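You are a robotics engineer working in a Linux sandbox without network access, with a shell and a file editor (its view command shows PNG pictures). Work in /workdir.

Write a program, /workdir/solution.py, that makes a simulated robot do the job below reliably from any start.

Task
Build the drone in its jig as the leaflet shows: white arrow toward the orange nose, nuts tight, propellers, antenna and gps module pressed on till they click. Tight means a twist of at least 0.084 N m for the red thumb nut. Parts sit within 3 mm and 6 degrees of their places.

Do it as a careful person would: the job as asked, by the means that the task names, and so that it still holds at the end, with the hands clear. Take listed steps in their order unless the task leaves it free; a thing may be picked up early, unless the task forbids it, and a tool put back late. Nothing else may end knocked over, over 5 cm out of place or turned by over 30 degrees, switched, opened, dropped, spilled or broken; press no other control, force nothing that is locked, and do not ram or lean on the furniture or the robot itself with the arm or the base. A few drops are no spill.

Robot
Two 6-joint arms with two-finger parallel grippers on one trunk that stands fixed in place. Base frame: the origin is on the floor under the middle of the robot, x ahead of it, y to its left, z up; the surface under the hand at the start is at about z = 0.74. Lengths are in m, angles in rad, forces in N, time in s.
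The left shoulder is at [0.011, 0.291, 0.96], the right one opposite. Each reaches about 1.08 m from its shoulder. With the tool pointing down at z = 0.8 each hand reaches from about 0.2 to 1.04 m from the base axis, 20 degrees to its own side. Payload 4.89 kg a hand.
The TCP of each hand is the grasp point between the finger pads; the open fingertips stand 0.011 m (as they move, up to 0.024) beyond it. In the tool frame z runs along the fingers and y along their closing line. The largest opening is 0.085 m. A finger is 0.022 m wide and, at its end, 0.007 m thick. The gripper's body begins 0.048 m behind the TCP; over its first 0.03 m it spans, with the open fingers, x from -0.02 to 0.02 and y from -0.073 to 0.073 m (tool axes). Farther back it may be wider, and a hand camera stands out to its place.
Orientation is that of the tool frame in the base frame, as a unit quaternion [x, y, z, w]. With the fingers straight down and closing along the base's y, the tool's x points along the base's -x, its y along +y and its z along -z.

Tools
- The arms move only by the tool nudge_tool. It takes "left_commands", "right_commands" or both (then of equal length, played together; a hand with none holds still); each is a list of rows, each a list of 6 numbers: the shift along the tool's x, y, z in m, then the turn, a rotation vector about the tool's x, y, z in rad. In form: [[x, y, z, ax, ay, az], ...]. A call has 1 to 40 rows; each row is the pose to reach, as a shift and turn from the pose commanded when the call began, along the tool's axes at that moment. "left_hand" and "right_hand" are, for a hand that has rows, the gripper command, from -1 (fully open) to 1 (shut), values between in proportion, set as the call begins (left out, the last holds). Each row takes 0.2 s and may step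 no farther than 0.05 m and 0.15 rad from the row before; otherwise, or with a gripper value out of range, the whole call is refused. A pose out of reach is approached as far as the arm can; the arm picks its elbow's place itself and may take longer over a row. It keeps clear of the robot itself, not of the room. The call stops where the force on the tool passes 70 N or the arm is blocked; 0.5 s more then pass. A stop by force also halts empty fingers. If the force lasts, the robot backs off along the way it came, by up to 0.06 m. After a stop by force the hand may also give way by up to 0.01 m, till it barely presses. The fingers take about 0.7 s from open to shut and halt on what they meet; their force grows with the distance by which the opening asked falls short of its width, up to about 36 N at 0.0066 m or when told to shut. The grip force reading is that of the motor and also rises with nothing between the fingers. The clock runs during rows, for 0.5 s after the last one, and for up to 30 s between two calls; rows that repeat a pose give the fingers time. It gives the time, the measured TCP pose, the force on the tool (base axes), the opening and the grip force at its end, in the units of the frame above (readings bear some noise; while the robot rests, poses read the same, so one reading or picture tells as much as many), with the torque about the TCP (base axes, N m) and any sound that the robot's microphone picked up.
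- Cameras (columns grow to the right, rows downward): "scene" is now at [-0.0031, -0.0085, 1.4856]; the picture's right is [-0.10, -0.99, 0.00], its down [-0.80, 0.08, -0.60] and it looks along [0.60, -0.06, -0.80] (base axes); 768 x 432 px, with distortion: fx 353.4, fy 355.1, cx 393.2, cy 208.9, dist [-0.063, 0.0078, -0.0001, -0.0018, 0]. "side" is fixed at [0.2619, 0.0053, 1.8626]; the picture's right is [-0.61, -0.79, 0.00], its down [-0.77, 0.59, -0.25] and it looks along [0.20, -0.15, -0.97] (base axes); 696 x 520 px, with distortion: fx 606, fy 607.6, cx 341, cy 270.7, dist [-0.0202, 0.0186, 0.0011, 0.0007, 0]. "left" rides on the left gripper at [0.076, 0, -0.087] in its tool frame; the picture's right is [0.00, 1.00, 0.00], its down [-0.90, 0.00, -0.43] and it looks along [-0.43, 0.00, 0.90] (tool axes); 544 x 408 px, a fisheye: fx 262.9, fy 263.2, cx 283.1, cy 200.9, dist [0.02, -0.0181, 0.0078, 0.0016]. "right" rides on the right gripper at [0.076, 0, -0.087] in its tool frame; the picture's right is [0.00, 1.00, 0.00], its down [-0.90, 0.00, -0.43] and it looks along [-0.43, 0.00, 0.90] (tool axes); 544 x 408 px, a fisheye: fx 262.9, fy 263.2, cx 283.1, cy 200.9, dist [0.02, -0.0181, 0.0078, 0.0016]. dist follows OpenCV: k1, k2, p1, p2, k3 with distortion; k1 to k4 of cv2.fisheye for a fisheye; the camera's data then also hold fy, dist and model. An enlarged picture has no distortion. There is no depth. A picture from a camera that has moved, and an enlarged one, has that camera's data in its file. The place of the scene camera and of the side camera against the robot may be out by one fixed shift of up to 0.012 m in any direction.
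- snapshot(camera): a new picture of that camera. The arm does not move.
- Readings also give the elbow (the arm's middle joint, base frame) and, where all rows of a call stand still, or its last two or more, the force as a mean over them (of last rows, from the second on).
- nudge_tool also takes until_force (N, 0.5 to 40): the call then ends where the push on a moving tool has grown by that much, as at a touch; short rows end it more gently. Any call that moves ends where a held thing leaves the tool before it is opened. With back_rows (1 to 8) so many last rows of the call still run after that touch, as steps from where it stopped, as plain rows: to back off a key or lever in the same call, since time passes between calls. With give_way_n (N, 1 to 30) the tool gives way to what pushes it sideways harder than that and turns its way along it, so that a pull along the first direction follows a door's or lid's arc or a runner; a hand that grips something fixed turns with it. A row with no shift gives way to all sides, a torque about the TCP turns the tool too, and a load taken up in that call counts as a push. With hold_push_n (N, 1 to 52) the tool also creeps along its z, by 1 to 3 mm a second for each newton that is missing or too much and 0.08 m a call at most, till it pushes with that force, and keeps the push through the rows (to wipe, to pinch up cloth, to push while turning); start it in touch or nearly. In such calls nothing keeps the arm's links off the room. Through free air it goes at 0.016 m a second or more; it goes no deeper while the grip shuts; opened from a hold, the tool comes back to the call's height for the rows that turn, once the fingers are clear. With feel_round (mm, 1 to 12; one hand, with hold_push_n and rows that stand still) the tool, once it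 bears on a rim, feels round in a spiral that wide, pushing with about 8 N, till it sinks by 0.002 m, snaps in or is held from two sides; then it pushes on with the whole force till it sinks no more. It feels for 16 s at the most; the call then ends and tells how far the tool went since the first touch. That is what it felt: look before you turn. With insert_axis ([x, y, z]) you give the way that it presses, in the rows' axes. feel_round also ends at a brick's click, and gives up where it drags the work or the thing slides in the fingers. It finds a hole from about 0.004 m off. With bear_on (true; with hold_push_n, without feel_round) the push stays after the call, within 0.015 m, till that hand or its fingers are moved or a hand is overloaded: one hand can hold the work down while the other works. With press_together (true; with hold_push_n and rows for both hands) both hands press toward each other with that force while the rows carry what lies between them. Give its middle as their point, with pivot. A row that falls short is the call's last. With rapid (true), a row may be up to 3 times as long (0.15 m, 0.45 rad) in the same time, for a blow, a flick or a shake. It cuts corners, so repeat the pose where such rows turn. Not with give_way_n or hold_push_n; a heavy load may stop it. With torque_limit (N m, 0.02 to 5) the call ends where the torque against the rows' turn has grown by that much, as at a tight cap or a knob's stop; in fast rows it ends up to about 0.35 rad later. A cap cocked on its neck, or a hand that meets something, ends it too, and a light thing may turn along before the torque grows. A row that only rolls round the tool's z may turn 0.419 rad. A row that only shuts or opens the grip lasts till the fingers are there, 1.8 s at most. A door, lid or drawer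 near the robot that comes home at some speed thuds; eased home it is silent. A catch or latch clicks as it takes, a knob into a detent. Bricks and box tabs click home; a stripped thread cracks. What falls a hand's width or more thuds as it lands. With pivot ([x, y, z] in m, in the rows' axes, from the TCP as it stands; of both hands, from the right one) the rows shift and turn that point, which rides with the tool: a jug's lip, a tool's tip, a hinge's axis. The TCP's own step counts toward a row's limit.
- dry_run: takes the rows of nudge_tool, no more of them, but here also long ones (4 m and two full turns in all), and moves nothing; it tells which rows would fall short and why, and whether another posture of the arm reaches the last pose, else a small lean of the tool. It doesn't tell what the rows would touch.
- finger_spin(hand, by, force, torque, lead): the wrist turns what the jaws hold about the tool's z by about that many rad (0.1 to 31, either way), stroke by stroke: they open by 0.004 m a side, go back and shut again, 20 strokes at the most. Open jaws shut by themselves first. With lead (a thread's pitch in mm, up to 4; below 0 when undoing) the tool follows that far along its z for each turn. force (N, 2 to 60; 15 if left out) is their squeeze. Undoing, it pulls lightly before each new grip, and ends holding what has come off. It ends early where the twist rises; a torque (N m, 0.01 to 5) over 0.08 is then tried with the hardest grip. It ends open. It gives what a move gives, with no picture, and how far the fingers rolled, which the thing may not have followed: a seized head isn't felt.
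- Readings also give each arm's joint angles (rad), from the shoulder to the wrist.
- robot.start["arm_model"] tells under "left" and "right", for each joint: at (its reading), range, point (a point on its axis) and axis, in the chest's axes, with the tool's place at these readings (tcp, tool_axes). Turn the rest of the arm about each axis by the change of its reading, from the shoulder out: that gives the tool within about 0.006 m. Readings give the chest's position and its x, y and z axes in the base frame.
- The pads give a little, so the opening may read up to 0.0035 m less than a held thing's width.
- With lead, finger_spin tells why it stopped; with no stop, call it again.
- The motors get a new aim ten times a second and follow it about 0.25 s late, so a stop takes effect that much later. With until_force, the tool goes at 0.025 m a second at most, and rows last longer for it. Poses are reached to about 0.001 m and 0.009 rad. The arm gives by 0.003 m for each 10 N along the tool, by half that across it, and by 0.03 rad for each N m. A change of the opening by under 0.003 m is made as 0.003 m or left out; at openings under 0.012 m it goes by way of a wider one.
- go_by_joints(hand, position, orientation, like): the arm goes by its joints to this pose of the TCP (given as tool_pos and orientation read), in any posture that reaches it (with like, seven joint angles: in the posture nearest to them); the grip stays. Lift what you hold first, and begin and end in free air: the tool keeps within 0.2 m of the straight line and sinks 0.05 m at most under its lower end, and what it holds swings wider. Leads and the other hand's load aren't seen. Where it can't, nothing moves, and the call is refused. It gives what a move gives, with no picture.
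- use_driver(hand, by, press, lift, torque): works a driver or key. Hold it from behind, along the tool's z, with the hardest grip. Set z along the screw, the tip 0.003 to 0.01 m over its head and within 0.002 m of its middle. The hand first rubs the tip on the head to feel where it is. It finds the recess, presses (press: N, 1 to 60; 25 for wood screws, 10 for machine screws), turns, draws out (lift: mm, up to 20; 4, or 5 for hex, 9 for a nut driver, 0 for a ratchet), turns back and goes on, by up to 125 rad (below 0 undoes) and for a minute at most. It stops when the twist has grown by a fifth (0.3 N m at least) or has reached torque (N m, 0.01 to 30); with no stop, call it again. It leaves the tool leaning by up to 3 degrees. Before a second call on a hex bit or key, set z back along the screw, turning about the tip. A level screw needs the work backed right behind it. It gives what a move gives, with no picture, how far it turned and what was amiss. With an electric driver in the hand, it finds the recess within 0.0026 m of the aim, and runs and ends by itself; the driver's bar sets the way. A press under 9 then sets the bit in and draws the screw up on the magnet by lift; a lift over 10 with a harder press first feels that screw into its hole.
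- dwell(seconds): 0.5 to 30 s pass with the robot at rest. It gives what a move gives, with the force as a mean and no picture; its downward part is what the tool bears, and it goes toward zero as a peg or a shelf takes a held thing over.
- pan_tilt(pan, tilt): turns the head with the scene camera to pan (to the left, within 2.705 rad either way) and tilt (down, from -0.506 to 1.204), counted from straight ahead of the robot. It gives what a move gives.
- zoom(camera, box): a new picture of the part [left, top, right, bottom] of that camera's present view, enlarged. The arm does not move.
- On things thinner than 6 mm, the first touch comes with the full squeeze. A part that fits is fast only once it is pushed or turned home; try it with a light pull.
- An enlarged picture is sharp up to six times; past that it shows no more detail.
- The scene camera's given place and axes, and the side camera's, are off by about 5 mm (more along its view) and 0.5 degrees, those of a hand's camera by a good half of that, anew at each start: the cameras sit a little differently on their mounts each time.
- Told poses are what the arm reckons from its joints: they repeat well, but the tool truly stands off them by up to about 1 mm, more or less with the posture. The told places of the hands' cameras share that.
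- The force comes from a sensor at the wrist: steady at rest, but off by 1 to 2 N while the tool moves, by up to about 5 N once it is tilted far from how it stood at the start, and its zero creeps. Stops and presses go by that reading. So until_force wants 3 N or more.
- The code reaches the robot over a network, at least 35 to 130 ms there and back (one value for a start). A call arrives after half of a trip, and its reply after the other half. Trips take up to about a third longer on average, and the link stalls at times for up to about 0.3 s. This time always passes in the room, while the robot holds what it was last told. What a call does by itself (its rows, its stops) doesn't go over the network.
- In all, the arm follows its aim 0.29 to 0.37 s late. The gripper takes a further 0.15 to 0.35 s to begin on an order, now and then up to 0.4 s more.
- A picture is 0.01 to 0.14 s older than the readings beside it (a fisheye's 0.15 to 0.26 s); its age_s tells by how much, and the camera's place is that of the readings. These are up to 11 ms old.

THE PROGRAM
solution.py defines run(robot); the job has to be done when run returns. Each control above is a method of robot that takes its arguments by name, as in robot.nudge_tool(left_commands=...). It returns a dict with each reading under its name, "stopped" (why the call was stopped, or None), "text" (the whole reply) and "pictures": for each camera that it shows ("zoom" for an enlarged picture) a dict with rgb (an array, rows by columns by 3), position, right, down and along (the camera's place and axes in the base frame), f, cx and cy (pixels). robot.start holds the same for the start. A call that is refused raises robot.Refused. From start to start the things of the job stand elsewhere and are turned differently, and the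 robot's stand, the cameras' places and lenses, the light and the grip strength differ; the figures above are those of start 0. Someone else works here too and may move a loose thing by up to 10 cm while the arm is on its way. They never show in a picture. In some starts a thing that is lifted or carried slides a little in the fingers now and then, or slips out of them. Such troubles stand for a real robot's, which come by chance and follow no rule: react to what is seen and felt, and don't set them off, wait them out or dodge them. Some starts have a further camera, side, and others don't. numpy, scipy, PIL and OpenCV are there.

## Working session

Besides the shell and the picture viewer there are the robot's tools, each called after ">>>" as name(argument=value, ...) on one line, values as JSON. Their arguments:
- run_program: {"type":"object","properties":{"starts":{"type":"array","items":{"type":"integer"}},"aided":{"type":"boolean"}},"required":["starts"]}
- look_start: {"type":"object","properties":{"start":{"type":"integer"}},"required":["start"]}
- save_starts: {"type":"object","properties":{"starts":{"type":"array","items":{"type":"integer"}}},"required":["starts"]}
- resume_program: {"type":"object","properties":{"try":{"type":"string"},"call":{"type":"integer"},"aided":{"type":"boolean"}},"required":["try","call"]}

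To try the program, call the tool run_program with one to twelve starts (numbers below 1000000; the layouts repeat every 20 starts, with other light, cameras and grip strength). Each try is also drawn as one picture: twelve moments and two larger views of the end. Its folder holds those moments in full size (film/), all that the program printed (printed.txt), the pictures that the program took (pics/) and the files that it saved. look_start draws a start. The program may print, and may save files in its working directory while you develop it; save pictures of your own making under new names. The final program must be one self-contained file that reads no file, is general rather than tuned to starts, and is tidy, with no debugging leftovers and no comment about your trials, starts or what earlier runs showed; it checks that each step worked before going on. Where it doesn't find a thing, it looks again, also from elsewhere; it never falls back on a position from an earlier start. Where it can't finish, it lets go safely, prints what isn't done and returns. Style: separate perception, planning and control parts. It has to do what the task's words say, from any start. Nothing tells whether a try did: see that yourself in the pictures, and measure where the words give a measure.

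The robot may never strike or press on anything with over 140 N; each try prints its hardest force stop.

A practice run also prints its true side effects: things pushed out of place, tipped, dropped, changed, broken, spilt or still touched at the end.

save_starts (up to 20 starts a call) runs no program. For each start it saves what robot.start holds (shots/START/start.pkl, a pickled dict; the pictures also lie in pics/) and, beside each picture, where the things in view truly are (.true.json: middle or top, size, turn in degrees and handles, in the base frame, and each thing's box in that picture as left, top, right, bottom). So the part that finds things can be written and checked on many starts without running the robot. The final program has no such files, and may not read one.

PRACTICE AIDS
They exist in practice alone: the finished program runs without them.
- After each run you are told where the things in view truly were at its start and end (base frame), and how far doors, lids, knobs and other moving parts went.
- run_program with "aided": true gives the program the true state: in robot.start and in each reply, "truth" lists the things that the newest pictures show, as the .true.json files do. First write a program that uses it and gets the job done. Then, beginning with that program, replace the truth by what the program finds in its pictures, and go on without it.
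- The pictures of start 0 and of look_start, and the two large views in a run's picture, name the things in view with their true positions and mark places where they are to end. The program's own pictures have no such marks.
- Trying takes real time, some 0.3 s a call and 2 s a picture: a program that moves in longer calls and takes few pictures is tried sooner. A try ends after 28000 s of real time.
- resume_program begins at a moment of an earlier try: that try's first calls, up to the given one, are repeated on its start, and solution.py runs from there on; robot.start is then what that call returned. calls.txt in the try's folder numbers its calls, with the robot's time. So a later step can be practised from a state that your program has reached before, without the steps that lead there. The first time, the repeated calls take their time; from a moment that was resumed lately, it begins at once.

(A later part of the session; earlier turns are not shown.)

```bash
cd /workdir && cat src/f_job.py
```

```text
# ======================================================================================
# The job
# ======================================================================================

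SURE, CLEAR = 0.5, 0.65         # share of a part's edges that pictures must confirm, and that one alone must
SURVEY_BOXES = ([100, 15, 315, 250], [251, 15, 466, 250])
TIGHT = 0.14            # N m, safely above what the task asks for
THREAD_PITCH = 0.7
CLICK_PUSHES = (28, 36)
PATIENCE = 14           # mishaps in a row before the job is given up


class Job:
    def __init__(self, robot):
        self.rig = Rig(robot)
        self.hands = self.rig.hands
        self.bench = Bench(rectangle(400, 750, -450, 450))
        self.base = Place(FRAME, None, np.eye(4), 0)
        self.steps = leaflet(self.base)
        self.in_work = None     # the part last carried, about where the hand has left it

    @property
    def jig(self):
        return self.base.item.pose

    def nearest_hand(self, where):
        return min(self.hands, key=lambda hand: apart(hand.arm.shoulder, where))

    # Getting to know the bench.

    def look_out(self, hand, back, outward=0.0, opening=None):
        """Take a hand high over its half of the mat."""
        x, y = self.bench.mat.mean(axis=0)
        below = np.array([x - back, y + hand.side * (250 + outward), MAT_Z])
        hand.hover(self.bench, tool_down(below + (0, 0, 340 - outward / 3), np.pi) @ pitch(-0.12), below, opening)

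    def park(self, hand):
        if not hand.parked:
            self.look_out(hand, 80, outward=130)
            hand.parked = True

    def make_room(self, hand):
        for other in self.hands:
            if other is not hand:
                self.park(other)

    def survey(self, back):
        """Pictures of the whole mat, two by each hand."""
        views = {}
        for hand in sorted(self.hands, key=lambda hand: hand.pose[2, 3]):
            self.make_room(hand)
            self.look_out(hand, back, opening=MAX_OPENING)
            views[hand] = [hand.zoom(box) for box in SURVEY_BOXES]
        return views

    def look_at(self, hand, item, side, margin, offset=(35, 0, 110), opening=None):
        """A picture of an item from above."""
        middle = apply(item.pose, item.shape.middle)
        hand.hover(self.bench, viewpoint(middle, side, offset), middle, opening)
        return hand.look([item], margin)

    def calibrate(self, hand):
        """Measure the base plate from four sides, and with it how the hand's camera sits."""
        self.make_room(hand)
        views, frame, middle = [], self.base.item, apply(self.jig, (0, 0, 25))
        for side, tilt, offset in ((-1.6, 0, (40, 40, 90)), (0, 0.4, (20, 0, 100)),
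                                   (0, -0.35, (0, 0, 100)), (1.6, 0, (40, -40, 90))):
            hand.hover(self.bench, tool_down(middle, np.pi + side) @ pitch(-tilt) @ shift(*-np.array(offset)), middle)
            views.append(hand.look([frame], 18))
        fit = calibrate(views, self.jig)
        if fit.support < 0.5:
            raise Mishap("the base plate isn't seen clearly")
        hand.mount = fit.mount
        if not frame.mounted:
            frame.pose, frame.mounted = shift(*fit.pose[:2, 3], MAT_Z) @ spin(heading(fit.pose)), True
        hand.bias = hand.bias + (self.jig - fit.pose)[:3, 3]

    def begin(self, setbacks):
        """Find the mat, the jig and the parts."""
        self.bench = Bench(find_mat([hand.lens for hand in self.hands], self.bench.mat))
        self.bench.clutter[:] = False
        seen = self.survey(look_back(setbacks))
        views = sum(seen.values(), [])
        self.bench = Bench(find_mat(views, self.bench.mat))
        self.bench.items = find_items(views, FRAME, 1, 0, [], self.bench.doubt)
        self.bench.note_clutter(views)
        if not self.bench.items:
            raise Mishap("the jig isn't seen")
        self.base.item = self.bench.items[0]
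        for hand in list(seen)[::-1]:
            self.calibrate(hand)
            for view in seen[hand]:
                view.mount = hand.mount
        self.bench.take_stock(views)

    # Taking a part.

    def plan(self, shape, items, places):
        """The best way to bring one of the items to one of the places, or aside."""
        plan = choose(self.bench, self.hands, items, places)
        if items and not plan:
            self.inspect(self.nearest_hand(items[0].pose), items[0], np.pi)
            plan = choose(self.bench, self.hands, items, places)
        if not plan:
            self.bench.misses += items
            raise Mishap(f"no {shape.name} is {'within reach' if items else 'seen'}")
        return plan

    def find_near(self, views, item, slack):
        """How an item lies, near where it is thought to be, in two views."""
        covers, known = self.bench.covers(item, item.pose), [other for other in self.bench.items if other is not item]
        return best_fit([locate(views, item.shape, item.pose, slack, covers),
                         search(views, item.shape, item.key, self.bench.most_tilt(item.shape), known, covers)])

    def inspect(self, hand, item, side):
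        """Look closely at a loose item, if need be from two places, and note how it lies and what is around it."""
        self.make_room(hand)
        views = [self.look_at(hand, item, side, 45)]
        fit = locate(views, item.shape, item.pose, 10, self.bench.covers(item, item.pose))
        if fit.support < CLEAR or tilt(fit.pose) > 0.35 or item.shape in self.bench.fallen:
            views.append(self.look_at(hand, item, side, 45, offset=(0, -45 * hand.side, 110)))
            fit = self.find_near(views, item, 10)
        if fit.support < SURE:
            self.bench.misses.append(item)
            raise Mishap(f"the {item.shape.name} isn't where it was seen")
        item.pose = fit.pose
        self.bench.note_clutter(views)
        return views

    def take(self, plan):
        """Grip the item where it lies; returns the plan as it stands after a close look."""
        item, shape, looking = plan.item, plan.item.shape, plan.hand
        views = self.inspect(looking, item, looking.facing(plan.grasp))
        plan = self.plan(shape, [item], [plan.place] if plan.place else [])
        hand, width, over = plan.hand, plan.grip.width, approach_length(self.bench, plan)
        self.make_room(hand)
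        hand.travel(self.bench, plan.grasp @ shift(z=-over), width + 2 * FINGER_GAP)
        fit = locate([*views, hand.look([item], 10)], shape, item.pose, 8, self.bench.covers(item, item.pose))
        if fit.support < SURE or differ(shape, fit.pose, item.pose) > 0.3:
            raise Mishap(f"the {shape.name} has moved")
        item.pose = fit.pose
        self.bench.failed_grips.append(plan.grasp @ shift(z=tip_length(width)))
        hand.follow([plan.grasp @ shift(z=10 - over)])
        hand.advance((plan.grasp - hand.pose)[:3, 3], 6, pace=5)
        if (inverse(plan.grasp) @ hand.pose)[2, 3] < -max(2.5, plan.grip.lift - plan.lift + 1):
            raise Mishap(f"the fingers met something on their way to the {shape.name}")
        hand.set_fingers(0)
        if abs(hand.opening - width + 0.5) > 3:
            hand.set_fingers(width + 2 * FINGER_GAP)
            raise Mishap(f"the fingers missed the {shape.name}")
        hand.item, hand.held = item, plan.held
        hand.held[[0, 2], 3] = (inverse(hand.pose) @ item.pose)[[0, 2], 3]
        if on_its_way_in(item, plan.place) is None:
            self.lift(hand)
        self.bench.failed_grips.pop()
        return plan

    def lift(self, hand):
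        """Lift the held part off what it lies on, unless it is caught."""
        item = hand.item
        if hand.advance(np.array([0, 0, 24.0]), 12, pace=5)["stopped"]:
            hand.let_go(30)
            raise Mishap(f"the {item.shape.name} is caught")

    def put_aside(self, hand):
        """Set what the hand holds down on a free spot of the mat, as upright as can be."""
        item = hand.item
        item.pose = hand.pose @ hand.held
        spot = free_spot(self.bench, self.hands, hand, self.jig)
        hand.travel(self.bench, shift(z=16) @ spot @ inverse(hand.held))
        hand.advance(np.array([0, 0, -24.0]), 3, pace=1.5)
        item.pose, item.moves, self.in_work = spot, item.moves + 1, None
        if lean(hand.pose) > 0.4:
            self.bench.fallen.add(item.shape)
        hand.let_go(30)

    # Mounting a part.

    def look_at_carrier(self, plan):
        """Measure the part that is to carry the held one, while it isn't hidden yet."""
        hand, carrier = plan.hand, plan.place.carrier.item
        above = plan.seat @ shift(z=plan.place.depth + 19) @ inverse(hand.held)
        hand.hover(self.bench, shift(*turned((-45, 0), heading(above))) @ above, plan.seat[:3, 3])
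        plan.item.pose = hand.pose @ hand.held
        view = hand.look([carrier], 8)
        fit = fit_edges([view], carrier.shape, carrier.pose, (1, 0.4, 0.02, 0.03), 2.0,
                        self.bench.covers(carrier, carrier.pose))
        if fit.support < SURE:
            raise Mishap(f"the {carrier.shape.name} isn't seen in its place")
        carrier.pose = fit.pose
        return view

    def line_up(self, plan, views):
        """Hold the part straight over its seat, as a picture of both shows it; returns the seat."""
        hand, item, carrier = plan.hand, plan.item, plan.place.carrier.item
        others = [other for other in self.bench.items if other.mounted and other is not carrier]
        landmark = joined(carrier, others) if carrier.shape is FRAME else carrier.shape
        above = shift(z=plan.place.depth + 4)
        hand.travel(self.bench, plan.seat @ above @ inverse(hand.held))
        for _ in range(4):
            item.pose = hand.pose @ hand.held
            wide, close = hand.look([item, carrier], 6), hand.look([item], 10)
            fit = locate_held(close, item.shape, item.pose)
            if fit.support < SURE or abs(hand.opening - plan.grip.width) > 3.5:
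                raise Mishap(f"the {item.shape.name} doesn't lie well in the fingers")
            item.pose, hand.held = fit.pose, inverse(hand.pose) @ fit.pose
            fit = fit_edges([*views, wide], landmark, carrier.pose, (0.4, 0.2, 0.002, 0.004), 0.8,
                            self.bench.covers(carrier, carrier.pose))
            seat = fit.pose @ plan.place.seat @ plan.turn if fit.support > SURE else plan.seat
            error = untwist(inverse(seat @ above) @ item.pose)
            if (np.abs(error) > (0.5, 0.5, 1, 0.008, 0.008, 0.008)).any():
                hand.follow([seat @ above @ inverse(hand.held)])
            if np.abs(error[:3]).max() < 1.5 and np.abs(error[3:]).max() < 0.02:
                return seat
        raise Mishap(f"the {item.shape.name} can't be lined up")

    def lower(self, plan, seat, feel):
        """Lower the part onto its bolts, shaft or socket; tells whether it got as far as it should."""
        hand, place, down = plan.hand, plan.place, -seat[:3, 2]
        left_over = 2.0 if place.fastening == "rest" else min(4.8, place.depth / 2)
        if hand.gap(seat) > place.depth:
            hand.advance(down * 8.5, 4, pace=1.2)
        if hand.gap(seat) > max(place.depth - 3, left_over):
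            if not feel:
                return False
            hand.feel_round(down)
        if hand.gap(seat) > 5:
            hand.advance(down * (hand.gap(seat) - 3), 8)
        hand.advance(down * (hand.gap(seat) + 2.5), 4, pace=1.2)
        if hand.gap(seat) > left_over and feel:
            hand.feel_round(down)
        return hand.gap(seat) < left_over

    def bring(self, plan):
        """Carry the held part to its place and lower it; returns its seat."""
        hand = plan.hand
        views = [] if plan.place.carrier is self.base else [self.look_at_carrier(plan)]
        for attempt in range(4):
            seat = self.line_up(plan, views)
            if self.lower(plan, seat, feel=attempt > 0):
                return seat
            hand.follow([shift(*seat[:3, 2] * (plan.place.depth + 5 - hand.gap(seat))) @ hand.pose])
        raise Mishap(f"the {plan.item.shape.name} doesn't go on")

    def screw_down(self, hand):
        """Run the nut down with a light grip, then tighten it."""
        hand.roll(hand.roll_room[0], hold_push_n=3)
        for _ in range(6):
            hand.roll(hand.roll_room[1], opening=21)
            hand.roll(hand.roll_room[0], THREAD_PITCH, opening=11)
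            if hand.opening < 11.7:
                raise Mishap("the thumb nut has come off its bolt")
        hand.roll(hand.roll_room[1] / 2, opening=21)
        for _ in range(5):
            turned, tight = hand.spin(12, TIGHT, THREAD_PITCH)
            if tight and turned < 0.5:
                return
        raise Mishap("the thumb nut doesn't get tight")

    def press_home(self, hand, seat):
        for push in CLICK_PUSHES:
            if "snap" in hand.advance(-seat[:3, 2] * (hand.gap(seat) + push), push, pace=1.5)["text"]:
                return
        if hand.gap(seat) > 0.5:
            raise Mishap("the part doesn't click home")

    def mount(self, plan):
        """Bring the held part to its place, fasten it and check that it sits."""
        hand, item, place = plan.hand, plan.item, plan.place
        seat, self.in_work = on_its_way_in(item, place), item
        if seat is None:
            seat = self.bring(plan)
        elif not self.lower(plan, seat, feel=True):
            raise Mishap(f"the {item.shape.name} is stuck")
        hand.item, item.pose = None, seat
        try:
            if place.fastening == "screw":
                self.screw_down(hand)
            elif place.fastening == "click":
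                self.press_home(hand, seat)
        finally:
            hand.let_go(place.depth + 15)
        fit = locate_seated(hand.look([item], 10), item.shape, seat, self.bench.covers(item, seat))
        if fit.support < SURE or not sits(item.shape, fit.pose, seat):
            raise Mishap(f"the {item.shape.name} doesn't sit in its place")
        item.pose, item.mounted, place.item, self.in_work = fit.pose, True, item, None

    def fill_one(self, places):
        """Mount one part of a step; if need be, first put it aside, or what lies where it is to go."""
        for _ in range(PATIENCE):
            items = [self.in_work] if self.in_work else max((self.bench.loose(place.shape) for place in places), key=len)
            shape = (items or places)[0].shape
            plan = self.plan(shape, items, [place for place in places if place.shape is shape])
            blockers = [item for item in in_the_way(self.bench, plan.place) if item is not plan.item] if plan.place else []
            plan = self.take(self.plan(blockers[0].shape, blockers[:1], []) if blockers else plan)
            if plan.place:
                return self.mount(plan)
            self.put_aside(plan.hand)
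        raise Mishap(f"there is no way to mount the {shape.name}")

    # Going on after a mishap.

    def free_hands(self):
        """Put down what the hands still hold, and take them up from the work."""
        for hand in self.hands:
            if hand.item:
                self.lift(hand)
                self.put_aside(hand)
            elif hand.pose[2, 3] < MAT_Z + 150:
                hand.follow([hand.pose @ shift(z=-35)], within=np.inf)

    def find_again(self):
        """The part last carried, if it is found near where the hand has left it."""
        item, self.in_work = self.in_work, None
        if item is None:
            return []
        self.bench.fallen.add(item.shape)
        hand, spot = self.nearest_hand(item.pose), np.r_[item.key[:2], MAT_Z + 25]
        self.make_room(hand)
        views = []
        for offset in ((35, 0, 120), (-10, -40 * hand.side, 120)):
            hand.hover(self.bench, viewpoint(spot, np.pi, offset), spot, MAX_OPENING)
            views.append(hand.look([Item(item.shape, shift(*spot - item.key) @ item.pose)], 80))
        fit = self.find_near(views, item, 12)
        if fit.support < CLEAR:
            return []
        self.in_work = Item(item.shape, fit.pose, moves=item.moves)
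        return [self.in_work]

    def recover(self, setbacks):
        self.free_hands()
        if self.base.item and self.base.item.mounted:
            known = self.find_again()
            self.bench.take_stock(sum(self.survey(look_back(setbacks)).values(), []), known)

    def persist(self, action):
        """Carry out an action; after a mishap, see how things stand and try again."""
        for setbacks in range(PATIENCE):
            try:
                if setbacks:
                    self.recover(setbacks)
                return action(setbacks)
            except Mishap as mishap:
                print(f"Trying again: {mishap}.")
                if isinstance(mishap, Dropped):
                    self.in_work = mishap.item
        raise Mishap("too many mishaps in a row")

    def do(self, places):
        while empty := [place for place in places if place.item is None]:
            self.persist(lambda _: self.fill_one(empty))

    def withdraw(self):
        self.free_hands()
        for hand in sorted(self.hands, key=lambda hand: hand.pose[2, 3]):
            self.park(hand)

    def run(self):
        try:
            self.persist(self.begin)
            for places in self.steps:
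                self.do(places)
            print("The drone is built.")
        except Mishap as mishap:
            missing = Counter(place.shape.name for places in self.steps for place in places if place.item is None)
            print(f"Giving up: {mishap}. Not mounted: {', '.join(f'{n} {name}' for name, n in missing.items())}.")
        for _ in range(3):
            try:
                return self.withdraw()
            except Mishap as mishap:
                print(f"The hands aren't clear yet: {mishap}.")


def run(robot):
    cv2.setNumThreads(1)
    Job(robot).run()
```

```bash
cd /workdir && cat src/e_control.py src/z_debug.py
```

```text
# ======================================================================================
# Control
# ======================================================================================

class Mishap(Exception):
    """A step didn't work out; it may be tried again."""


class Dropped(Mishap):
    def __init__(self, item):
        super().__init__(f"the {item.shape.name} has slipped out of the fingers")
        self.item = item


class Rig:
    """The robot and its newest readings."""

    def __init__(self, robot):
        self.robot, self.readings = robot, dict(robot.start)
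        self.hands = [Hand(self, "left"), Hand(self, "right")]

    def call(self, name, **arguments):
        try:
            reply = getattr(self.robot, name)(**arguments)
        except self.robot.Refused as refusal:
            raise Mishap(f"{name} was refused: {refusal}") from refusal
        self.readings.update(reply)
        return reply


class Hand:
    """One arm with its gripper and camera."""

    def __init__(self, rig, name):
        self.rig, self.name = rig, name
        self.arm = ArmModel(rig.robot.start, name)
        self.side = np.sign(self.arm.shoulder[1])
        self.mount = np.eye(4)      # where the camera truly sits against its told place
        self.bias = np.zeros(3)     # where the tool truly stands against its told place
        self.lens = View(rig.robot.start["pictures"][name], self.mount, self.pose, self.opening)
        self.item, self.held = None, None       # what the fingers hold, and its pose in the tool's axes
        self.parked = False

    def reading(self, key):
        return self.rig.readings[f"{self.name}_{key}"]

    @property
    def pose(self):
        matrix = shift(*1000 * np.array(self.reading("tool_pos")) + self.bias)
        matrix[:3, :3] = Rotation.from_quat(self.reading("orientation")).as_matrix()
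        return matrix

    @property
    def opening(self):
        return 1000 * self.reading("grip_width")

    def facing(self, tool):
        """The direction of the camera's side at a tool pose, if the wrist can keep it with the fingers down."""
        roll = self.arm.bend(tool_down(tool[:3, 3], heading(tool)))[1]
        return heading(tool) + roll - np.clip(roll, -2.6, 2.6)

    def sight(self):
        """The camera's whole view from where the hand stands, without a picture."""
        view = copy(self.lens)
        view.told, view.mount = self.pose @ inverse(view.tool) @ view.told, self.mount
        view.tool, view.gripper = self.pose, gripper_solids(self.opening)
        return view

    def look(self, things, margin):
        """An enlarged picture of what can be seen of these items, with a margin (mm) around them."""
        view = self.sight()
        pixels = np.vstack([view.project(apply(things[0].pose, things[0].shape.middle)),
                            *(edge_pixels(view, thing.shape, thing.pose) for thing in things)])
        low, high = pixels.min(axis=0), pixels.max(axis=0)
        scale = view.focal[0] / np.linalg.norm(things[0].key - view.eye)
        half = np.clip((high - low).max() / 2 + margin * scale, 45, 125)
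        middle = np.clip((low + high) / 2, half, view.size - half)
        return self.zoom([*middle - half, *middle + half])

    def zoom(self, box):
        reply = self.rig.call("zoom", camera=self.name, box=[float(edge) for edge in box])
        return View(reply["pictures"]["zoom"], self.mount, self.pose, self.opening, self.bias)

    def nudge(self, rows, opening, **options):
        self.parked = False
        if opening is not None:
            options[f"{self.name}_hand"] = float(np.clip(1 - 2 * opening / MAX_OPENING, -1, 1))
        reply = self.rig.call("nudge_tool", **{f"{self.name}_commands": rows}, **options)
        if self.item and (self.opening < 3 or "left the tool" in (reply["stopped"] or "")):
            item, self.item = self.item, None
            item.pose = self.pose @ self.held
            raise Dropped(item)
        return reply

    def play(self, poses, opening=None, **options):
        """One call that takes the tool through these poses."""
        rows = np.array([untwist(inverse(self.pose) @ p) for p in poses]) * [1e-3, 1e-3, 1e-3, 1, 1, 1]
        return self.nudge(rows.tolist(), opening, **options)

    def follow(self, corners, opening=None, within=6.0):
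        """Go through free air along a line of poses, gently with a load, and come to rest at the last."""
        poses = paced([self.pose, *corners], *((25, 0.2) if self.item else (70, 0.3)))
        poses += poses[-1:] * 2
        while poses:
            count = next((k for k, row in enumerate(poses[:40]) if angle_between(self.pose, row) > 2.7), 40)
            reply = self.play(poses[:count], opening, rapid=True)
            if reply["stopped"]:
                raise Mishap(f"the {self.name} hand was stopped: {reply['stopped']}")
            poses = poses[count:]
        if np.linalg.norm((self.pose - corners[-1])[:3, 3]) > within:
            raise Mishap(f"the {self.name} hand fell short")

    def way_over(self, bench, target, opening):
        points = gripper_points(round(max(self.opening, opening or 0)))
        if self.item:
            points = np.vstack([points, apply(self.held, part_points(self.item.shape))])
        turn = self.arm.turn_between(self.pose, target)
        return route(bench, bench.heights([self.item]), self.pose, target, turn, points)

    def travel(self, bench, target, opening=None):
        """Go to a pose, over whatever stands between."""
        self.follow([*self.way_over(bench, target, opening), target], opening)

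    def hover(self, bench, target, sight, opening=None):
        """Go as near to a pose as reach and room allow, still facing the point sight."""
        self.follow(self.way_over(bench, self.arm.within_reach(target, sight), opening), opening, within=np.inf)

    def advance(self, way, limit, pace=3.0):
        """Move straight by the vector way, pace mm a row, unless the push grows by limit first; end at ease."""
        count = min(int(np.linalg.norm(way) / pace) + 1, 40)
        poses = [shift(*way * share) @ self.pose for share in np.arange(1, count + 1) / count]
        reply = self.play(poses, until_force=limit)
        lag = (poses[-1] - self.pose)[:3, 3]
        if not reply["stopped"] and np.linalg.norm(lag) > 1.5:
            self.play([shift(*-lag) @ self.pose])
        return reply

    def gap(self, seat):
        """How far the held part stands over its seat."""
        return (inverse(seat) @ self.pose @ self.held)[2, 3]

    def feel_round(self, way):
        """Press the held part along way and circle till it slips into its hole."""
        axis = self.pose[:3, :3].T @ way
        self.play([self.pose] * 2, hold_push_n=8, feel_round=2.5, insert_axis=axis.tolist())

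    @property
    def roll_room(self):
        """How far the wrist may still roll about the tool's z, forward and back."""
        return np.array([MOST_ROLL, -MOST_ROLL]) - self.arm.bend(self.pose)[1]

    def roll(self, angle, lead=0.0, opening=None, **options):
        """Set the fingers, then turn about the tool's z, going along it by lead for each full turn."""
        angles = [0.0] * (4 if opening else 0) + np.linspace(0, angle, int(abs(angle) / 0.41) + 2)[1:].tolist()
        return self.nudge([[0, 0, 1e-3 * lead * a / (2 * np.pi), 0, 0, a] for a in angles], opening, **options)

    def spin(self, angle, torque, lead):
        """Turn a nut stroke by stroke; tells how far the fingers rolled and whether the torque was reached."""
        reply = self.rig.call("finger_spin", hand=self.name, by=angle, force=20, torque=torque, lead=lead)
        return abs(reply["fingers rolled"]), "torque asked for" in (reply["stopped"] or "")

    def set_fingers(self, opening):
        return self.play([self.pose], opening)

    def let_go(self, distance):
        """Open the fingers a little and draw back."""
        self.item = None
        self.set_fingers(min(self.opening + 8, MAX_OPENING))
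        self.follow([self.pose @ shift(z=-distance)], within=np.inf)


def paced(corners, longest, widest):
    """Rows along a line of poses, no longer and no wider than given, that stop at its sharp corners."""
    moves = np.array([untwist(inverse(a) @ b) for a, b in zip(corners, corners[1:])])
    steps = np.diff([corner[:3, 3] for corner in corners], axis=0)
    times = np.maximum(np.linalg.norm(steps, axis=1) / longest, np.linalg.norm(moves[:, 3:], axis=1) / widest)
    upright = [np.hypot(*step[:2]) < 0.2 * abs(step[2]) for step in steps]
    rows = []
    for _, leg in itertools.groupby(np.flatnonzero(times > 1e-3), key=lambda k: upright[k]):
        leg = list(leg)
        ends = np.cumsum(times[leg])
        for moment in np.linspace(0, ends[-1], int(np.ceil(ends[-1])) + 1)[1:]:
            n = min(np.searchsorted(ends, moment), len(leg) - 1)
            k, share = leg[n], 1 - (ends[n] - moment) / times[leg[n]]
            rows.append(corners[k] @ twist(share * moves[k]))
        rows.append(rows[-1])
    return rows[:-1] or corners[-1:]


# ---- development only ----
import pickle as _pk, time as _time, os as _os, sys as _sys, traceback as _tb
_D = dict(n=0, k=0, log=None, t0=_time.time(), rig=None)
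_OPT = dict(resume=None, stop=None, skip='', drops=0, most=7, quick='', only='')
#OPT#
def _L(*a):
    if _D['log'] is None: _D['log'] = open('log.txt', 'w')
    _D['log'].write(f"[{_D['n']}] " + ' '.join(map(str, a)) + '\n'); _D['log'].flush()
def _show(T, tool=False): return f"({T[0,3]:.1f},{T[1,3]:.1f},{T[2,3]:.1f} y{np.degrees(heading(T)):.1f} l{np.degrees(tilt(T) if T[2,2] > -0.3 or not tool else lean(T)):.1f})"
def _d(A, B):
    e = untwist(inverse(A) @ B); return "d(" + " ".join(f"{v:.2f}" for v in e[:3]) + " | " + " ".join(f"{v:.1f}" for v in np.degrees(e[3:])) + ")"
def _who(skip=2):
    f = _sys._getframe(skip); names = []
    while f and len(names) < 2:
        n = f.f_code.co_name
        if not n.startswith(('_', '<')) and n not in ('play', 'call', 'nudge'): names.append(n)
        f = f.f_back
    return '<'.join(names)
_call = Rig.call
def _rcall(self, name, **a):
    r = _call(self, name, **a); _D['n'] += 1
    if name != 'zoom':
        h = next((h for h in self.hands if h.name + '_commands' in a or a.get('hand') == h.name), self.hands[0])
        rows = a.get(h.name + '_commands', [])
        o = {k: (round(v, 3) if isinstance(v, float) else v) for k, v in a.items() if not k.endswith('_commands') and k not in ('rapid', 'hand')}
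        _L(f"t{r['clock']:.0f} {h.name[0]} {_who()} r{len(rows)} {o or ''} -> {_show(h.pose, True)} F{np.round(h.reading('ft_force'), 1).tolist()} w{h.opening:.1f}", ('STOP ' + r['stopped'].replace('stopped in ', '').replace('the force on the tool changed by as much as was asked', 'touch').split('; the commanded')[0][:150]) if r['stopped'] else '')
        with open('texts.txt', 'a') as f: f.write(f"[{_D['n']}] {r['text']}\n")
        extra = [l for l in r['text'].split('\n') if l.strip() and not l.startswith(('clock', 'left', 'right', 'chest', 'head', 'stopped', 'strokes'))]
        if extra: _L('   TEXT', ' / '.join(extra)[:400])
    return r
Rig.call = _rcall
_vinit = View.__init__
def _view(self, picture, mount, tool, opening, bias=(0, 0, 0)):
    _vinit(self, picture, mount, tool, opening, bias); self.n = _D['n']
    if picture.get('model') != 'fisheye':
        with open('views.pkl', 'ab') as f: _pk.dump((self.n, {k: v for k, v in picture.items() if k != 'rgb'}, cv2.imencode('.jpg', self.rgb, [1, 97])[1], mount, tool, opening, np.array(bias)), f)
View.__init__ = _view
_fit = fit_edges
def _fit_edges(views, shape, guess, spread, reach=1.2, others=(), mount_spread=(0, 0)):
    f = _fit(views, shape, guess, spread, reach, others, mount_spread)
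    _L(f"   fit {_who()} {shape.name} v{[v.n for v in views]} {_show(f.pose)} s{f.support:.2f} {_d(guess, f.pose)}")
    with open('fits.pkl', 'ab') as o:
        _pk.dump(dict(n=_D['n'], who=_who(), views=[v.n for v in views], shape=shape.name, guess=guess, spread=spread, reach=reach, pose=f.pose, support=f.support,
                      others=[(p, next(s.name for s in [FRAME] + PARTS if s.solids is so)) for p, so in others]), o)
    return f
fit_edges = _fit_edges
_minit = Mishap.__init__
def _mishap(self, *a): _minit(self, *a); _L('MISHAP', *a)
Mishap.__init__ = _mishap
class _P(_pk.Pickler):
    def persistent_id(self, o):
        if isinstance(o, Shape): return ('shape', o.name)
        if isinstance(o, Rig): return ('rig',)
        if isinstance(o, Hand): return ('hand', o.name)
        if isinstance(o, type) and o.__name__ in ('Item', 'Place', 'Bench', 'Grip', 'Plan', 'Solid'): return ('class', o.__name__)
def _save(job):
    _os.makedirs('state', exist_ok=True)
    with open(f"state/{_D['n']}.pkl", 'wb') as f:
        d = {k: v for k, v in job.__dict__.items() if k not in ('rig', 'hands')}
        import io, zlib
        b = io.BytesIO(); _P(b).dump((d, [(h.mount, h.bias) for h in job.hands])); f.write(zlib.compress(b.getvalue(), 1))
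def _load(job, path):
    import io, zlib
    class U(_pk.Unpickler):
        def persistent_load(self, i):
            return {'shape': lambda: next(s for s in [FRAME] + PARTS if s.name == i[1]), 'rig': lambda: job.rig,
                    'hand': lambda: next(h for h in job.hands if h.name == i[1]), 'class': lambda: globals()[i[1]]}[i[0]]()
    d, hs = U(io.BytesIO(zlib.decompress(open(path, 'rb').read()))).load()
    job.__dict__.update(d)
    job.bench.__dict__.setdefault('fallen', set())
    if isinstance(job.in_work, Place): job.in_work = None
    fresh = sum(leaflet(Place(FRAME, None, np.eye(4), 0)), [])
    for p, q in zip(sum(job.steps, []), fresh): p.seat, p.depth = q.seat, q.depth
    for h, (m, b) in zip(job.hands, hs): h.mount, h.bias = m, b
_pick = Job.take
def _jpick(self, plan, *a):
    _save(self)
    _L(f"=== {plan.item.shape.name} {plan.hand.name} at {_show(plan.item.pose)} cost {plan.cost:.1f} cpu {_time.process_time():.0f} real {_time.time() - _D['t0']:.0f}")
    if _OPT['stop'] == plan.item.shape.name: raise SystemExit
    p = _pick(self, plan, *a); t = p.grip.tool @ shift(z=tip_length(p.grip.width))
    _L(f"   plan {p.hand.name} {'mount' if p.place else 'ASIDE'} at {t[:3, 3].round(1).tolist()} side {np.degrees(heading(t)):.0f} lean {p.grip.lean} lift {p.lift:.1f} cost {p.cost:.1f} item {_show(p.item.pose)}"); return p
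Job.take = _jpick
_begin = Job.begin
def _jbegin(self, k):
    if _OPT['resume']:
        _D['n'] = int(_os.path.basename(_OPT['resume'])[:-4]); _load(self, _OPT['resume'])
    else:
        _begin(self, k)
        _L('items', [(i.shape.name[:5], *i.key[:2].round().astype(int).tolist()) for i in self.bench.items], [h.bias.round(2) for h in self.hands])
Job.begin = _jbegin
_gap = Hand.gap
_lower = Job.lower
def _jlower(self, plan, seat, feel):
    r = _lower(self, plan, seat, feel); _L(f"   lower {plan.item.shape.name} {r} gap {plan.hand.gap(seat):.1f}"); return r
Job.lower = _jlower
print = lambda *a, _p=print: (_L('PRINT', *a), str(a[0]).startswith('Trying') or _p(str(a[0])[:70]))
_do = Job.do
def _jdo(self, places):
    if places[0].shape.name not in _OPT['skip']: _do(self, places)
Job.do = _jdo
_follow = Hand.follow
def _hfollow(self, corners, opening=None, within=6.0):
    it, f, names = self.item, _sys._getframe(1), []
    while f: names.append(f.f_code.co_name); f = f.f_back
    if it and _OPT['drops'] and 'bring' in names and names[0] in ('travel', 'hover') and not hasattr(it, 'tried') and _OPT['only'] in it.shape.name:
        it.tried = True
        rng = _D.setdefault('rng', np.random.default_rng(int(abs(self.lens.rgb.sum()) % 100000)))
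        if rng.random() < float(_OPT['drops']) and _D['k'] < int(_OPT['most']):
            _D['k'] += 1
            poses = paced([self.pose, *corners], 25, 0.2)
            k = max(0, len(poses) - 1 - int(rng.uniform(0, 1) * min(len(poses), 9)))
            if k: _follow(self, poses[:k], None, np.inf)
            _L(f"   DROP {it.shape.name} row {k}/{len(poses)} at {_show(self.pose @ self.held)}")
            self.item = None
            self.play((poses[k:] + poses[-1:] * 4)[:4], self.opening + 9, rapid=True)
            self.item = it
            self.set_fingers(0); self.set_fingers(0)
            _L('   DROP failed')
    return _follow(self, corners, opening, within)
Hand.follow = _hfollow
if _OPT['quick']:
    Job.screw_down = lambda self, hand: None
    _sits = sits
    sits = lambda shape, where, seat: _sits(shape, where, seat) or shape is NUT and _sits(shape, shift(z=-3) @ where, seat)
_run = run
def run(robot):
    if _OPT['resume']:
        st = _pk.load(open(_os.path.dirname(_os.path.dirname(_OPT['resume'])) + '/start.pkl', 'rb'))
        now = dict(robot.start); robot.start.update(st)
        _rinit = Rig.__init__
        def init(self, robot):
            _rinit(self, robot); self.readings.update(now)
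        Rig.__init__ = init
    _pk.dump(dict(robot.start) if not _OPT['resume'] else st, open('start.pkl', 'wb'))
    try: _run(robot)
    except SystemExit: pass
    except Exception:
        _L(_tb.format_exc()); print(_tb.format_exc()[-120:])
    _L(f"END cpu {_time.process_time():.0f} real {_time.time() - _D['t0']:.0f}")
```

```bash
cd /workdir && cat src/d_planning.py && cat build.py
```

```text
# ======================================================================================
# Planning
# ======================================================================================

FINGER_GAP = 5.0        # between each pad and a part before the fingers shut
MOST_ROLL = 2.85        # of the wrist, either way
MOST_LEAN = 1.15        # of the hand against the vertical
DETOUR = 12.0           # the cost of putting a part aside to take it anew


class ArmModel:
    """The links of one arm, to tell how a tool pose stretches it and rolls its wrist."""

    def __init__(self, start, name):
        model = start["arm_model"][name]
        chest = shift(*1000 * np.array(start["chest position"]))
        chest[:3, :3] = np.array(start["chest axes"]).T
        points = apply(chest, 1000 * np.array([*model["point"], model["tcp"]]))
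        axes = np.array(model["axis"]) @ chest[:3, :3].T
        self.shoulder = points[0]
        self.length = np.linalg.norm(np.cross(np.diff(points[[1, 3, 4]], axis=0), axes[1]), axis=1).sum()
        self.sideways = (points[5] - points[0]) @ axes[1]
        self.wrist = abs((points[7] - points[4]) @ axes[5])
        self.hand = abs((points[7] - points[5]) @ axes[6])

    def bend(self, tool):
        """At a tool pose: the length that the arm has to spare, its wrist's roll and the wrist's height."""
        zx, zy, zz = tool[:3, 2]
        x, y, z = tool[:3, 3] - self.hand * tool[:3, 2] - self.shoulder
        swing = np.arctan2(y, x) - np.arcsin(self.sideways / max(np.hypot(x, y), abs(self.sideways)))
        c, s = np.cos(swing), np.sin(swing)
        outward = np.array([-zz * c, -zz * s, zx * c + zy * s])
        outward /= np.linalg.norm(outward)
        wrist = np.array([x + self.sideways * s, y - self.sideways * c, z]) - self.wrist * outward
        roll = np.arctan2(outward @ tool[:3, 1], -outward @ tool[:3, 0])
        return self.length - np.linalg.norm(wrist), roll, wrist[2] + self.shoulder[2]

    def strain(self, tool):
        """A cost for working at a tool pose and a little above it; infinite if the arm can't."""
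        spare, roll, height = self.bend(tool)
        if spare < 16 or abs(roll) > MOST_ROLL or height < MAT_Z + 125 or lean(tool) > MOST_LEAN:
            return np.inf
        return 60 / spare + 0.4 * abs(roll) + 4 * lean(tool) ** 2

    def within_reach(self, tool, pivot):
        """A tool pose, swung about pivot toward the shoulder as far as it takes to reach it."""
        axis = np.cross(pivot - self.shoulder, (0, 0, 1)) / apart(pivot, self.shoulder)
        for angle in np.arange(0, 0.75, 0.05):
            swung = shift(*pivot) @ pose(turn=angle * axis) @ shift(*-pivot) @ tool
            if self.bend(swung)[0] > 16:
                break
        return swung

    def turn_between(self, start, end):
        """The turn about the vertical from start to end that keeps the wrist within its range."""
        needed = self.bend(start)[1] - self.bend(end)[1]
        return needed + wrap(heading(end) - heading(start) - needed)


def viewpoint(point, side, offset=(35, 0, 110)):
    """The tool pose, fingers down, in whose axes point lies at offset."""
    return tool_down(point, side) @ shift(*-np.array(offset, float))


def between(start, end, share, turn):
    """A pose on the way from start to end that turns by turn about the vertical."""
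    rest = Rotation.from_matrix((spin(turn) @ start)[:3, :3].T @ end[:3, :3]).as_rotvec()
    result = spin(share * turn) @ start @ pose(turn=share * rest)
    result[:3, 3] = start[:3, 3] + share * (end[:3, 3] - start[:3, 3])
    return result


def face_points(corners, spacing=4.0):
    """Points around and in the middle of a face."""
    points = [corners.mean(axis=0)]
    for a, b in zip(corners, np.roll(corners, -1, axis=0)):
        points += list(np.linspace(a, b, int(np.linalg.norm(b - a) / spacing) + 1, endpoint=False))
    return np.array(points)


@lru_cache(maxsize=None)
def gripper_points(opening):
    camera, wrist = Solid(rectangle(22, 95, -22, 22), -110, -72, None), Solid(circle(0, 0, 42), -290, -118, None)
    solids = [*gripper_solids(opening), camera, wrist]
    return np.vstack([face_points(at_height(solid.outline, solid.top)) for solid in solids])


@lru_cache(maxsize=None)
def part_points(shape):
    return np.vstack([face_points(face) for solid in shape.solids for face in np.split(solid.corners, 2)])


def fouls(item, tool, width):
    """Whether the gripper, at a tool pose, meets the item anywhere but between its pads."""
    points = apply(inverse(tool) @ item.pose, part_points(item.shape))
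    return any(((points > solid.corners.min(axis=0)) & (points < solid.corners.max(axis=0))).all(axis=1).any()
               for opening in (width + 2, width + 2 * FINGER_GAP) for solid in gripper_solids(opening))


def crowding(bench, heights, tool, opening):
    """A cost for how deep the gripper reaches into the height map."""
    depth = np.clip(1.0 - bench.clearance(heights, apply(tool, gripper_points(round(opening)))), 0, 8)
    return depth.max() + 0.2 * depth.sum()


def route(bench, heights, start, end, turn, points):
    """Poses from start to end, or to above it, that keep these points of the tool clear of the height map."""
    count = int(max(apart(start, end) / 15, abs(turn) / 0.15, angle_between(start, end) / 0.1)) + 2
    poses = [between(start, end, share, turn) for share in np.linspace(0, 1, count)]
    widened = cv2.dilate(heights, np.ones((9, 9)))
    needed = np.array([p[2, 3] + max(0, 7 - bench.clearance(widened, apply(p, points)).min()) for p in poses])
    level = np.minimum(np.maximum.accumulate(needed), np.maximum.accumulate(needed[::-1])[::-1])
    level = np.maximum(level, np.maximum(np.r_[level[1:], level[-1]], np.r_[level[0], level[:-1]]))
    return [shift(z=z - p[2, 3]) @ p for p, z in zip(poses, level)]


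@lru_cache(maxsize=None)
def seat_turns(shape):
    """The turns about its axis with which a part fits its seat."""
    count = 12 if shape.symmetry in (0, 3) else shape.symmetry
    return [spin(2 * np.pi * k / count) for k in range(count)]


def seat_of(place):
    return place.carrier.item.pose @ place.seat


@dataclass
class Plan:
    hand: "Hand"
    item: Item
    grip: Grip
    lift: float
    cost: float
    place: Place = None         # None if the item is only to be put aside
    turn: np.ndarray = None     # of the part about its axis, in its seat

    @property
    def grasp(self):
        """The tool's pose when it takes the item."""
        return shift(z=self.lift) @ self.item.pose @ self.grip.tool

    @property
    def held(self):
        """The part's pose in the tool's axes."""
        return inverse(self.grasp) @ self.item.pose

    @property
    def seat(self):
        return seat_of(self.place) @ self.turn


def sits(shape, where, seat):
    error = untwist(inverse(seat) @ (where if shape.symmetry in (1, 4) else turned_like(where, seat)))
    return np.abs(error[:3]).max() < 2.5 and np.abs(error[3:]).max() < 0.08


def on_its_way_in(item, place):
    """The seat, turned like the item, if the item is on its bolts, shaft or socket already."""
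    if place is None:
        return None
    offset = inverse(seat_of(place)) @ item.pose
    period = 2 * np.pi / item.shape.symmetry if item.shape.symmetry in (1, 4) else 1e-9
    twisted = wrap(heading(offset), period)
    if apart(offset, (0, 0)) < 2.5 and offset[2, 3] < place.depth - 2 and offset[2, 2] > 0.98 and abs(twisted) < 0.12:
        return seat_of(place) @ spin(heading(offset) - twisted)
    return None


def ways_to_take(bench, heights, hands, item):
    """Plans, as yet without a place, for all the grips that a hand reaches; the best first."""
    plans = []
    for grip in item.shape.grips:
        lowest_tool = item.pose @ grip.tool
        if lean(lowest_tool) > MOST_LEAN or abs(lowest_tool[2, 1]) > 0.7:
            continue
        for lift in np.linspace(0, grip.lift, 3):
            tool = shift(z=lift) @ lowest_tool
            strains = [hand.arm.strain(tool) for hand in hands]
            if min(strains) == np.inf or not grip.mounts and fouls(item, tool, grip.width):
                continue
            tips = tool @ shift(z=tip_length(grip.width))
            failures = sum(apart(tips, other) < 7 and abs(tips[:3, 1] @ other[:3, 1]) > 0.9 for other in bench.failed_grips)
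            cost = grip.cost + lift + 10 * failures + crowding(bench, heights, tool, grip.width + 2 * FINGER_GAP)
            plans += [Plan(hand, item, grip, lift, cost + strain + apart(hand.pose, tool) / 250)
                      for hand, strain in zip(hands, strains) if strain < np.inf]
    return sorted(plans, key=lambda plan: plan.cost)


def plan_move(bench, hands, item, place):
    """The best way to bring an item to a place, or else aside; None if no hand reaches it."""
    heights = bench.heights([item])
    takes = ways_to_take(bench, heights, hands, item)
    if not takes:
        return None
    best = replace(takes[0], cost=takes[0].cost + DETOUR * (1 + 3 * item.moves + 4 * (item.shape is ANTENNA)))
    for take in takes if place else []:
        if take.cost < best.cost and take.grip.mounts:
            tool = inverse(take.held)
            for turn in seat_turns(item.shape):
                put = seat_of(place) @ turn @ tool
                cost = take.cost + take.hand.arm.strain(put)
                for opening in (take.grip.width, take.grip.width + 8):
                    cost += crowding(bench, heights, put, opening) / 2 if cost < best.cost else 0
                if cost < best.cost:
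                    best = replace(take, cost=cost, place=place, turn=turn)
    return best


def choose(bench, hands, items, places):
    """The best plan for any of the items: for one that is half in already, else for the nearest free place."""
    plans = []
    for item in items:
        begun = [place for place in places if on_its_way_in(item, place) is not None]
        crowds = {place: len(set(in_the_way(bench, place)) - {item}) for place in begun or places}
        place = min(crowds, key=lambda place: (crowds[place], apart(seat_of(place), item.pose)), default=None)
        if plan := plan_move(bench, hands, item, place):
            plans.append(replace(plan, cost=plan.cost + 20 * crowds.get(place, 0) - 1000 * len(begun)))
    return min(plans, key=lambda plan: plan.cost, default=None)


def in_the_way(bench, place, margin=14):
    """The loose items that lie under or close to the part of a place."""
    seat = seat_of(place)
    outline, items = apply(seat, part_points(place.shape))[:, :2], []
    for item in bench.loose():
        points = apply(item.pose, part_points(item.shape))
        points = points[points[:, 2] > seat[2, 3] - margin, :2]
        stands = item.shape is ANTENNA and tilt(item.pose) < 0.3
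        if not stands and apart(item.pose, seat) < 200 and cdist(outline, points).min(initial=margin) < margin:
            items.append(item)
    return items


def look_back(setbacks):
    """How far back from the mat's middle to survey it; after setbacks, from other places."""
    return (0, 0, 70, -60)[setbacks % 4]


def resting_pose(shape, held, opening):
    """A held part on level ground at the origin, as nearly upright as the hand can set it down."""
    upright = pitch(shape.leans[len(shape.leans) // 2]) @ shift(*-shape.middle)
    tool, points = upright @ inverse(held), gripper_points(round(opening))
    axis = np.cross(tool[:3, 2], (0, 0, -1))
    for angle in np.arange(0, lean(tool) + 0.1, 0.1):
        place = pose(turn=angle * axis / (np.linalg.norm(axis) + 1e-9)) @ upright
        place = shift(z=-lowest(shape, place)) @ place
        heights = apply(place @ inverse(held), points)[:, 2]
        if lean(place @ inverse(held)) < MOST_LEAN - 0.1 and (heights > np.where(points[:, 2] > -10, -7, 3)).all():
            break
    return place


def free_spot(bench, hands, hand, jig):
    """A pose on the mat, clear of the drone and handy for both arms, for what a hand holds."""
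    item, heights = hand.item, bench.heights([hand.item])
    cells, resting = bench.cells[::6, ::6].reshape(-1, 2), resting_pose(item.shape, hand.held, hand.opening + 8)
    radius = np.linalg.norm(item.shape.corners - item.shape.middle, axis=1).max() + 20 * (tilt(resting) > 0.3)
    bare = (heights == MAT_Z) & (bench.inland > 15)
    room = bench.CELL * cv2.distanceTransform(bare.astype(np.uint8), cv2.DIST_L2, 3)[::6, ::6].ravel() - radius
    costs = (cdist(cells, [other.arm.shoulder[:2] for other in hands]).max(axis=1)
             + 0.5 * np.linalg.norm(cells - item.key[:2], axis=1) + 20 * np.maximum(22 - room, 0)
             + 20 * np.maximum(135 + radius - np.linalg.norm(cells - jig[:2, 3], axis=1), 0))
    options = []
    for k, angle in itertools.product(np.argsort(costs)[:60], ALL_ROUND[::2]):
        spot = shift(*cells[k], MAT_Z) @ spin(angle) @ resting
        tool = spot @ inverse(hand.held)
        room_cost = crowding(bench, heights, shift(z=8) @ tool, hand.opening + 8)
        options.append((costs[k] / 20 + hand.arm.strain(tool) + room_cost, spot))
    return min(options, key=lambda option: option[0])[1]


def approach_length(bench, plan):
    """From how far back the open fingers come at a part: clear of it and of what is around."""
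    heights, width = bench.heights([plan.item]), plan.grip.width
    length = min(tip_length(width) - apply(plan.held, plan.item.shape.corners)[:, 2].min() + 14, 55)
    while length < 100 and crowding(bench, heights, plan.grasp @ shift(z=10 - length), width + 2 * FINGER_GAP):
        length += 10
    return length
import glob,sys
# python3 build.py [final | key=value ...]
final=sys.argv[1:]==['final']
s=''.join(open(f).read() for f in sorted(glob.glob('/workdir/src/[a-y]_*.py')))
if not final:
    s+=open('/workdir/src/z_debug.py').read().replace('#OPT#','_OPT.update(%r)'%dict(a.split('=') for a in sys.argv[1:]))
compile(s,'solution.py','exec')
open('/workdir/solution.py','w').write(s); print(len(s.split('\n')),'lines')
```

```bash
cd /workdir && python3 build.py drops=0.3 quick=1
```

```text
2149 lines
```

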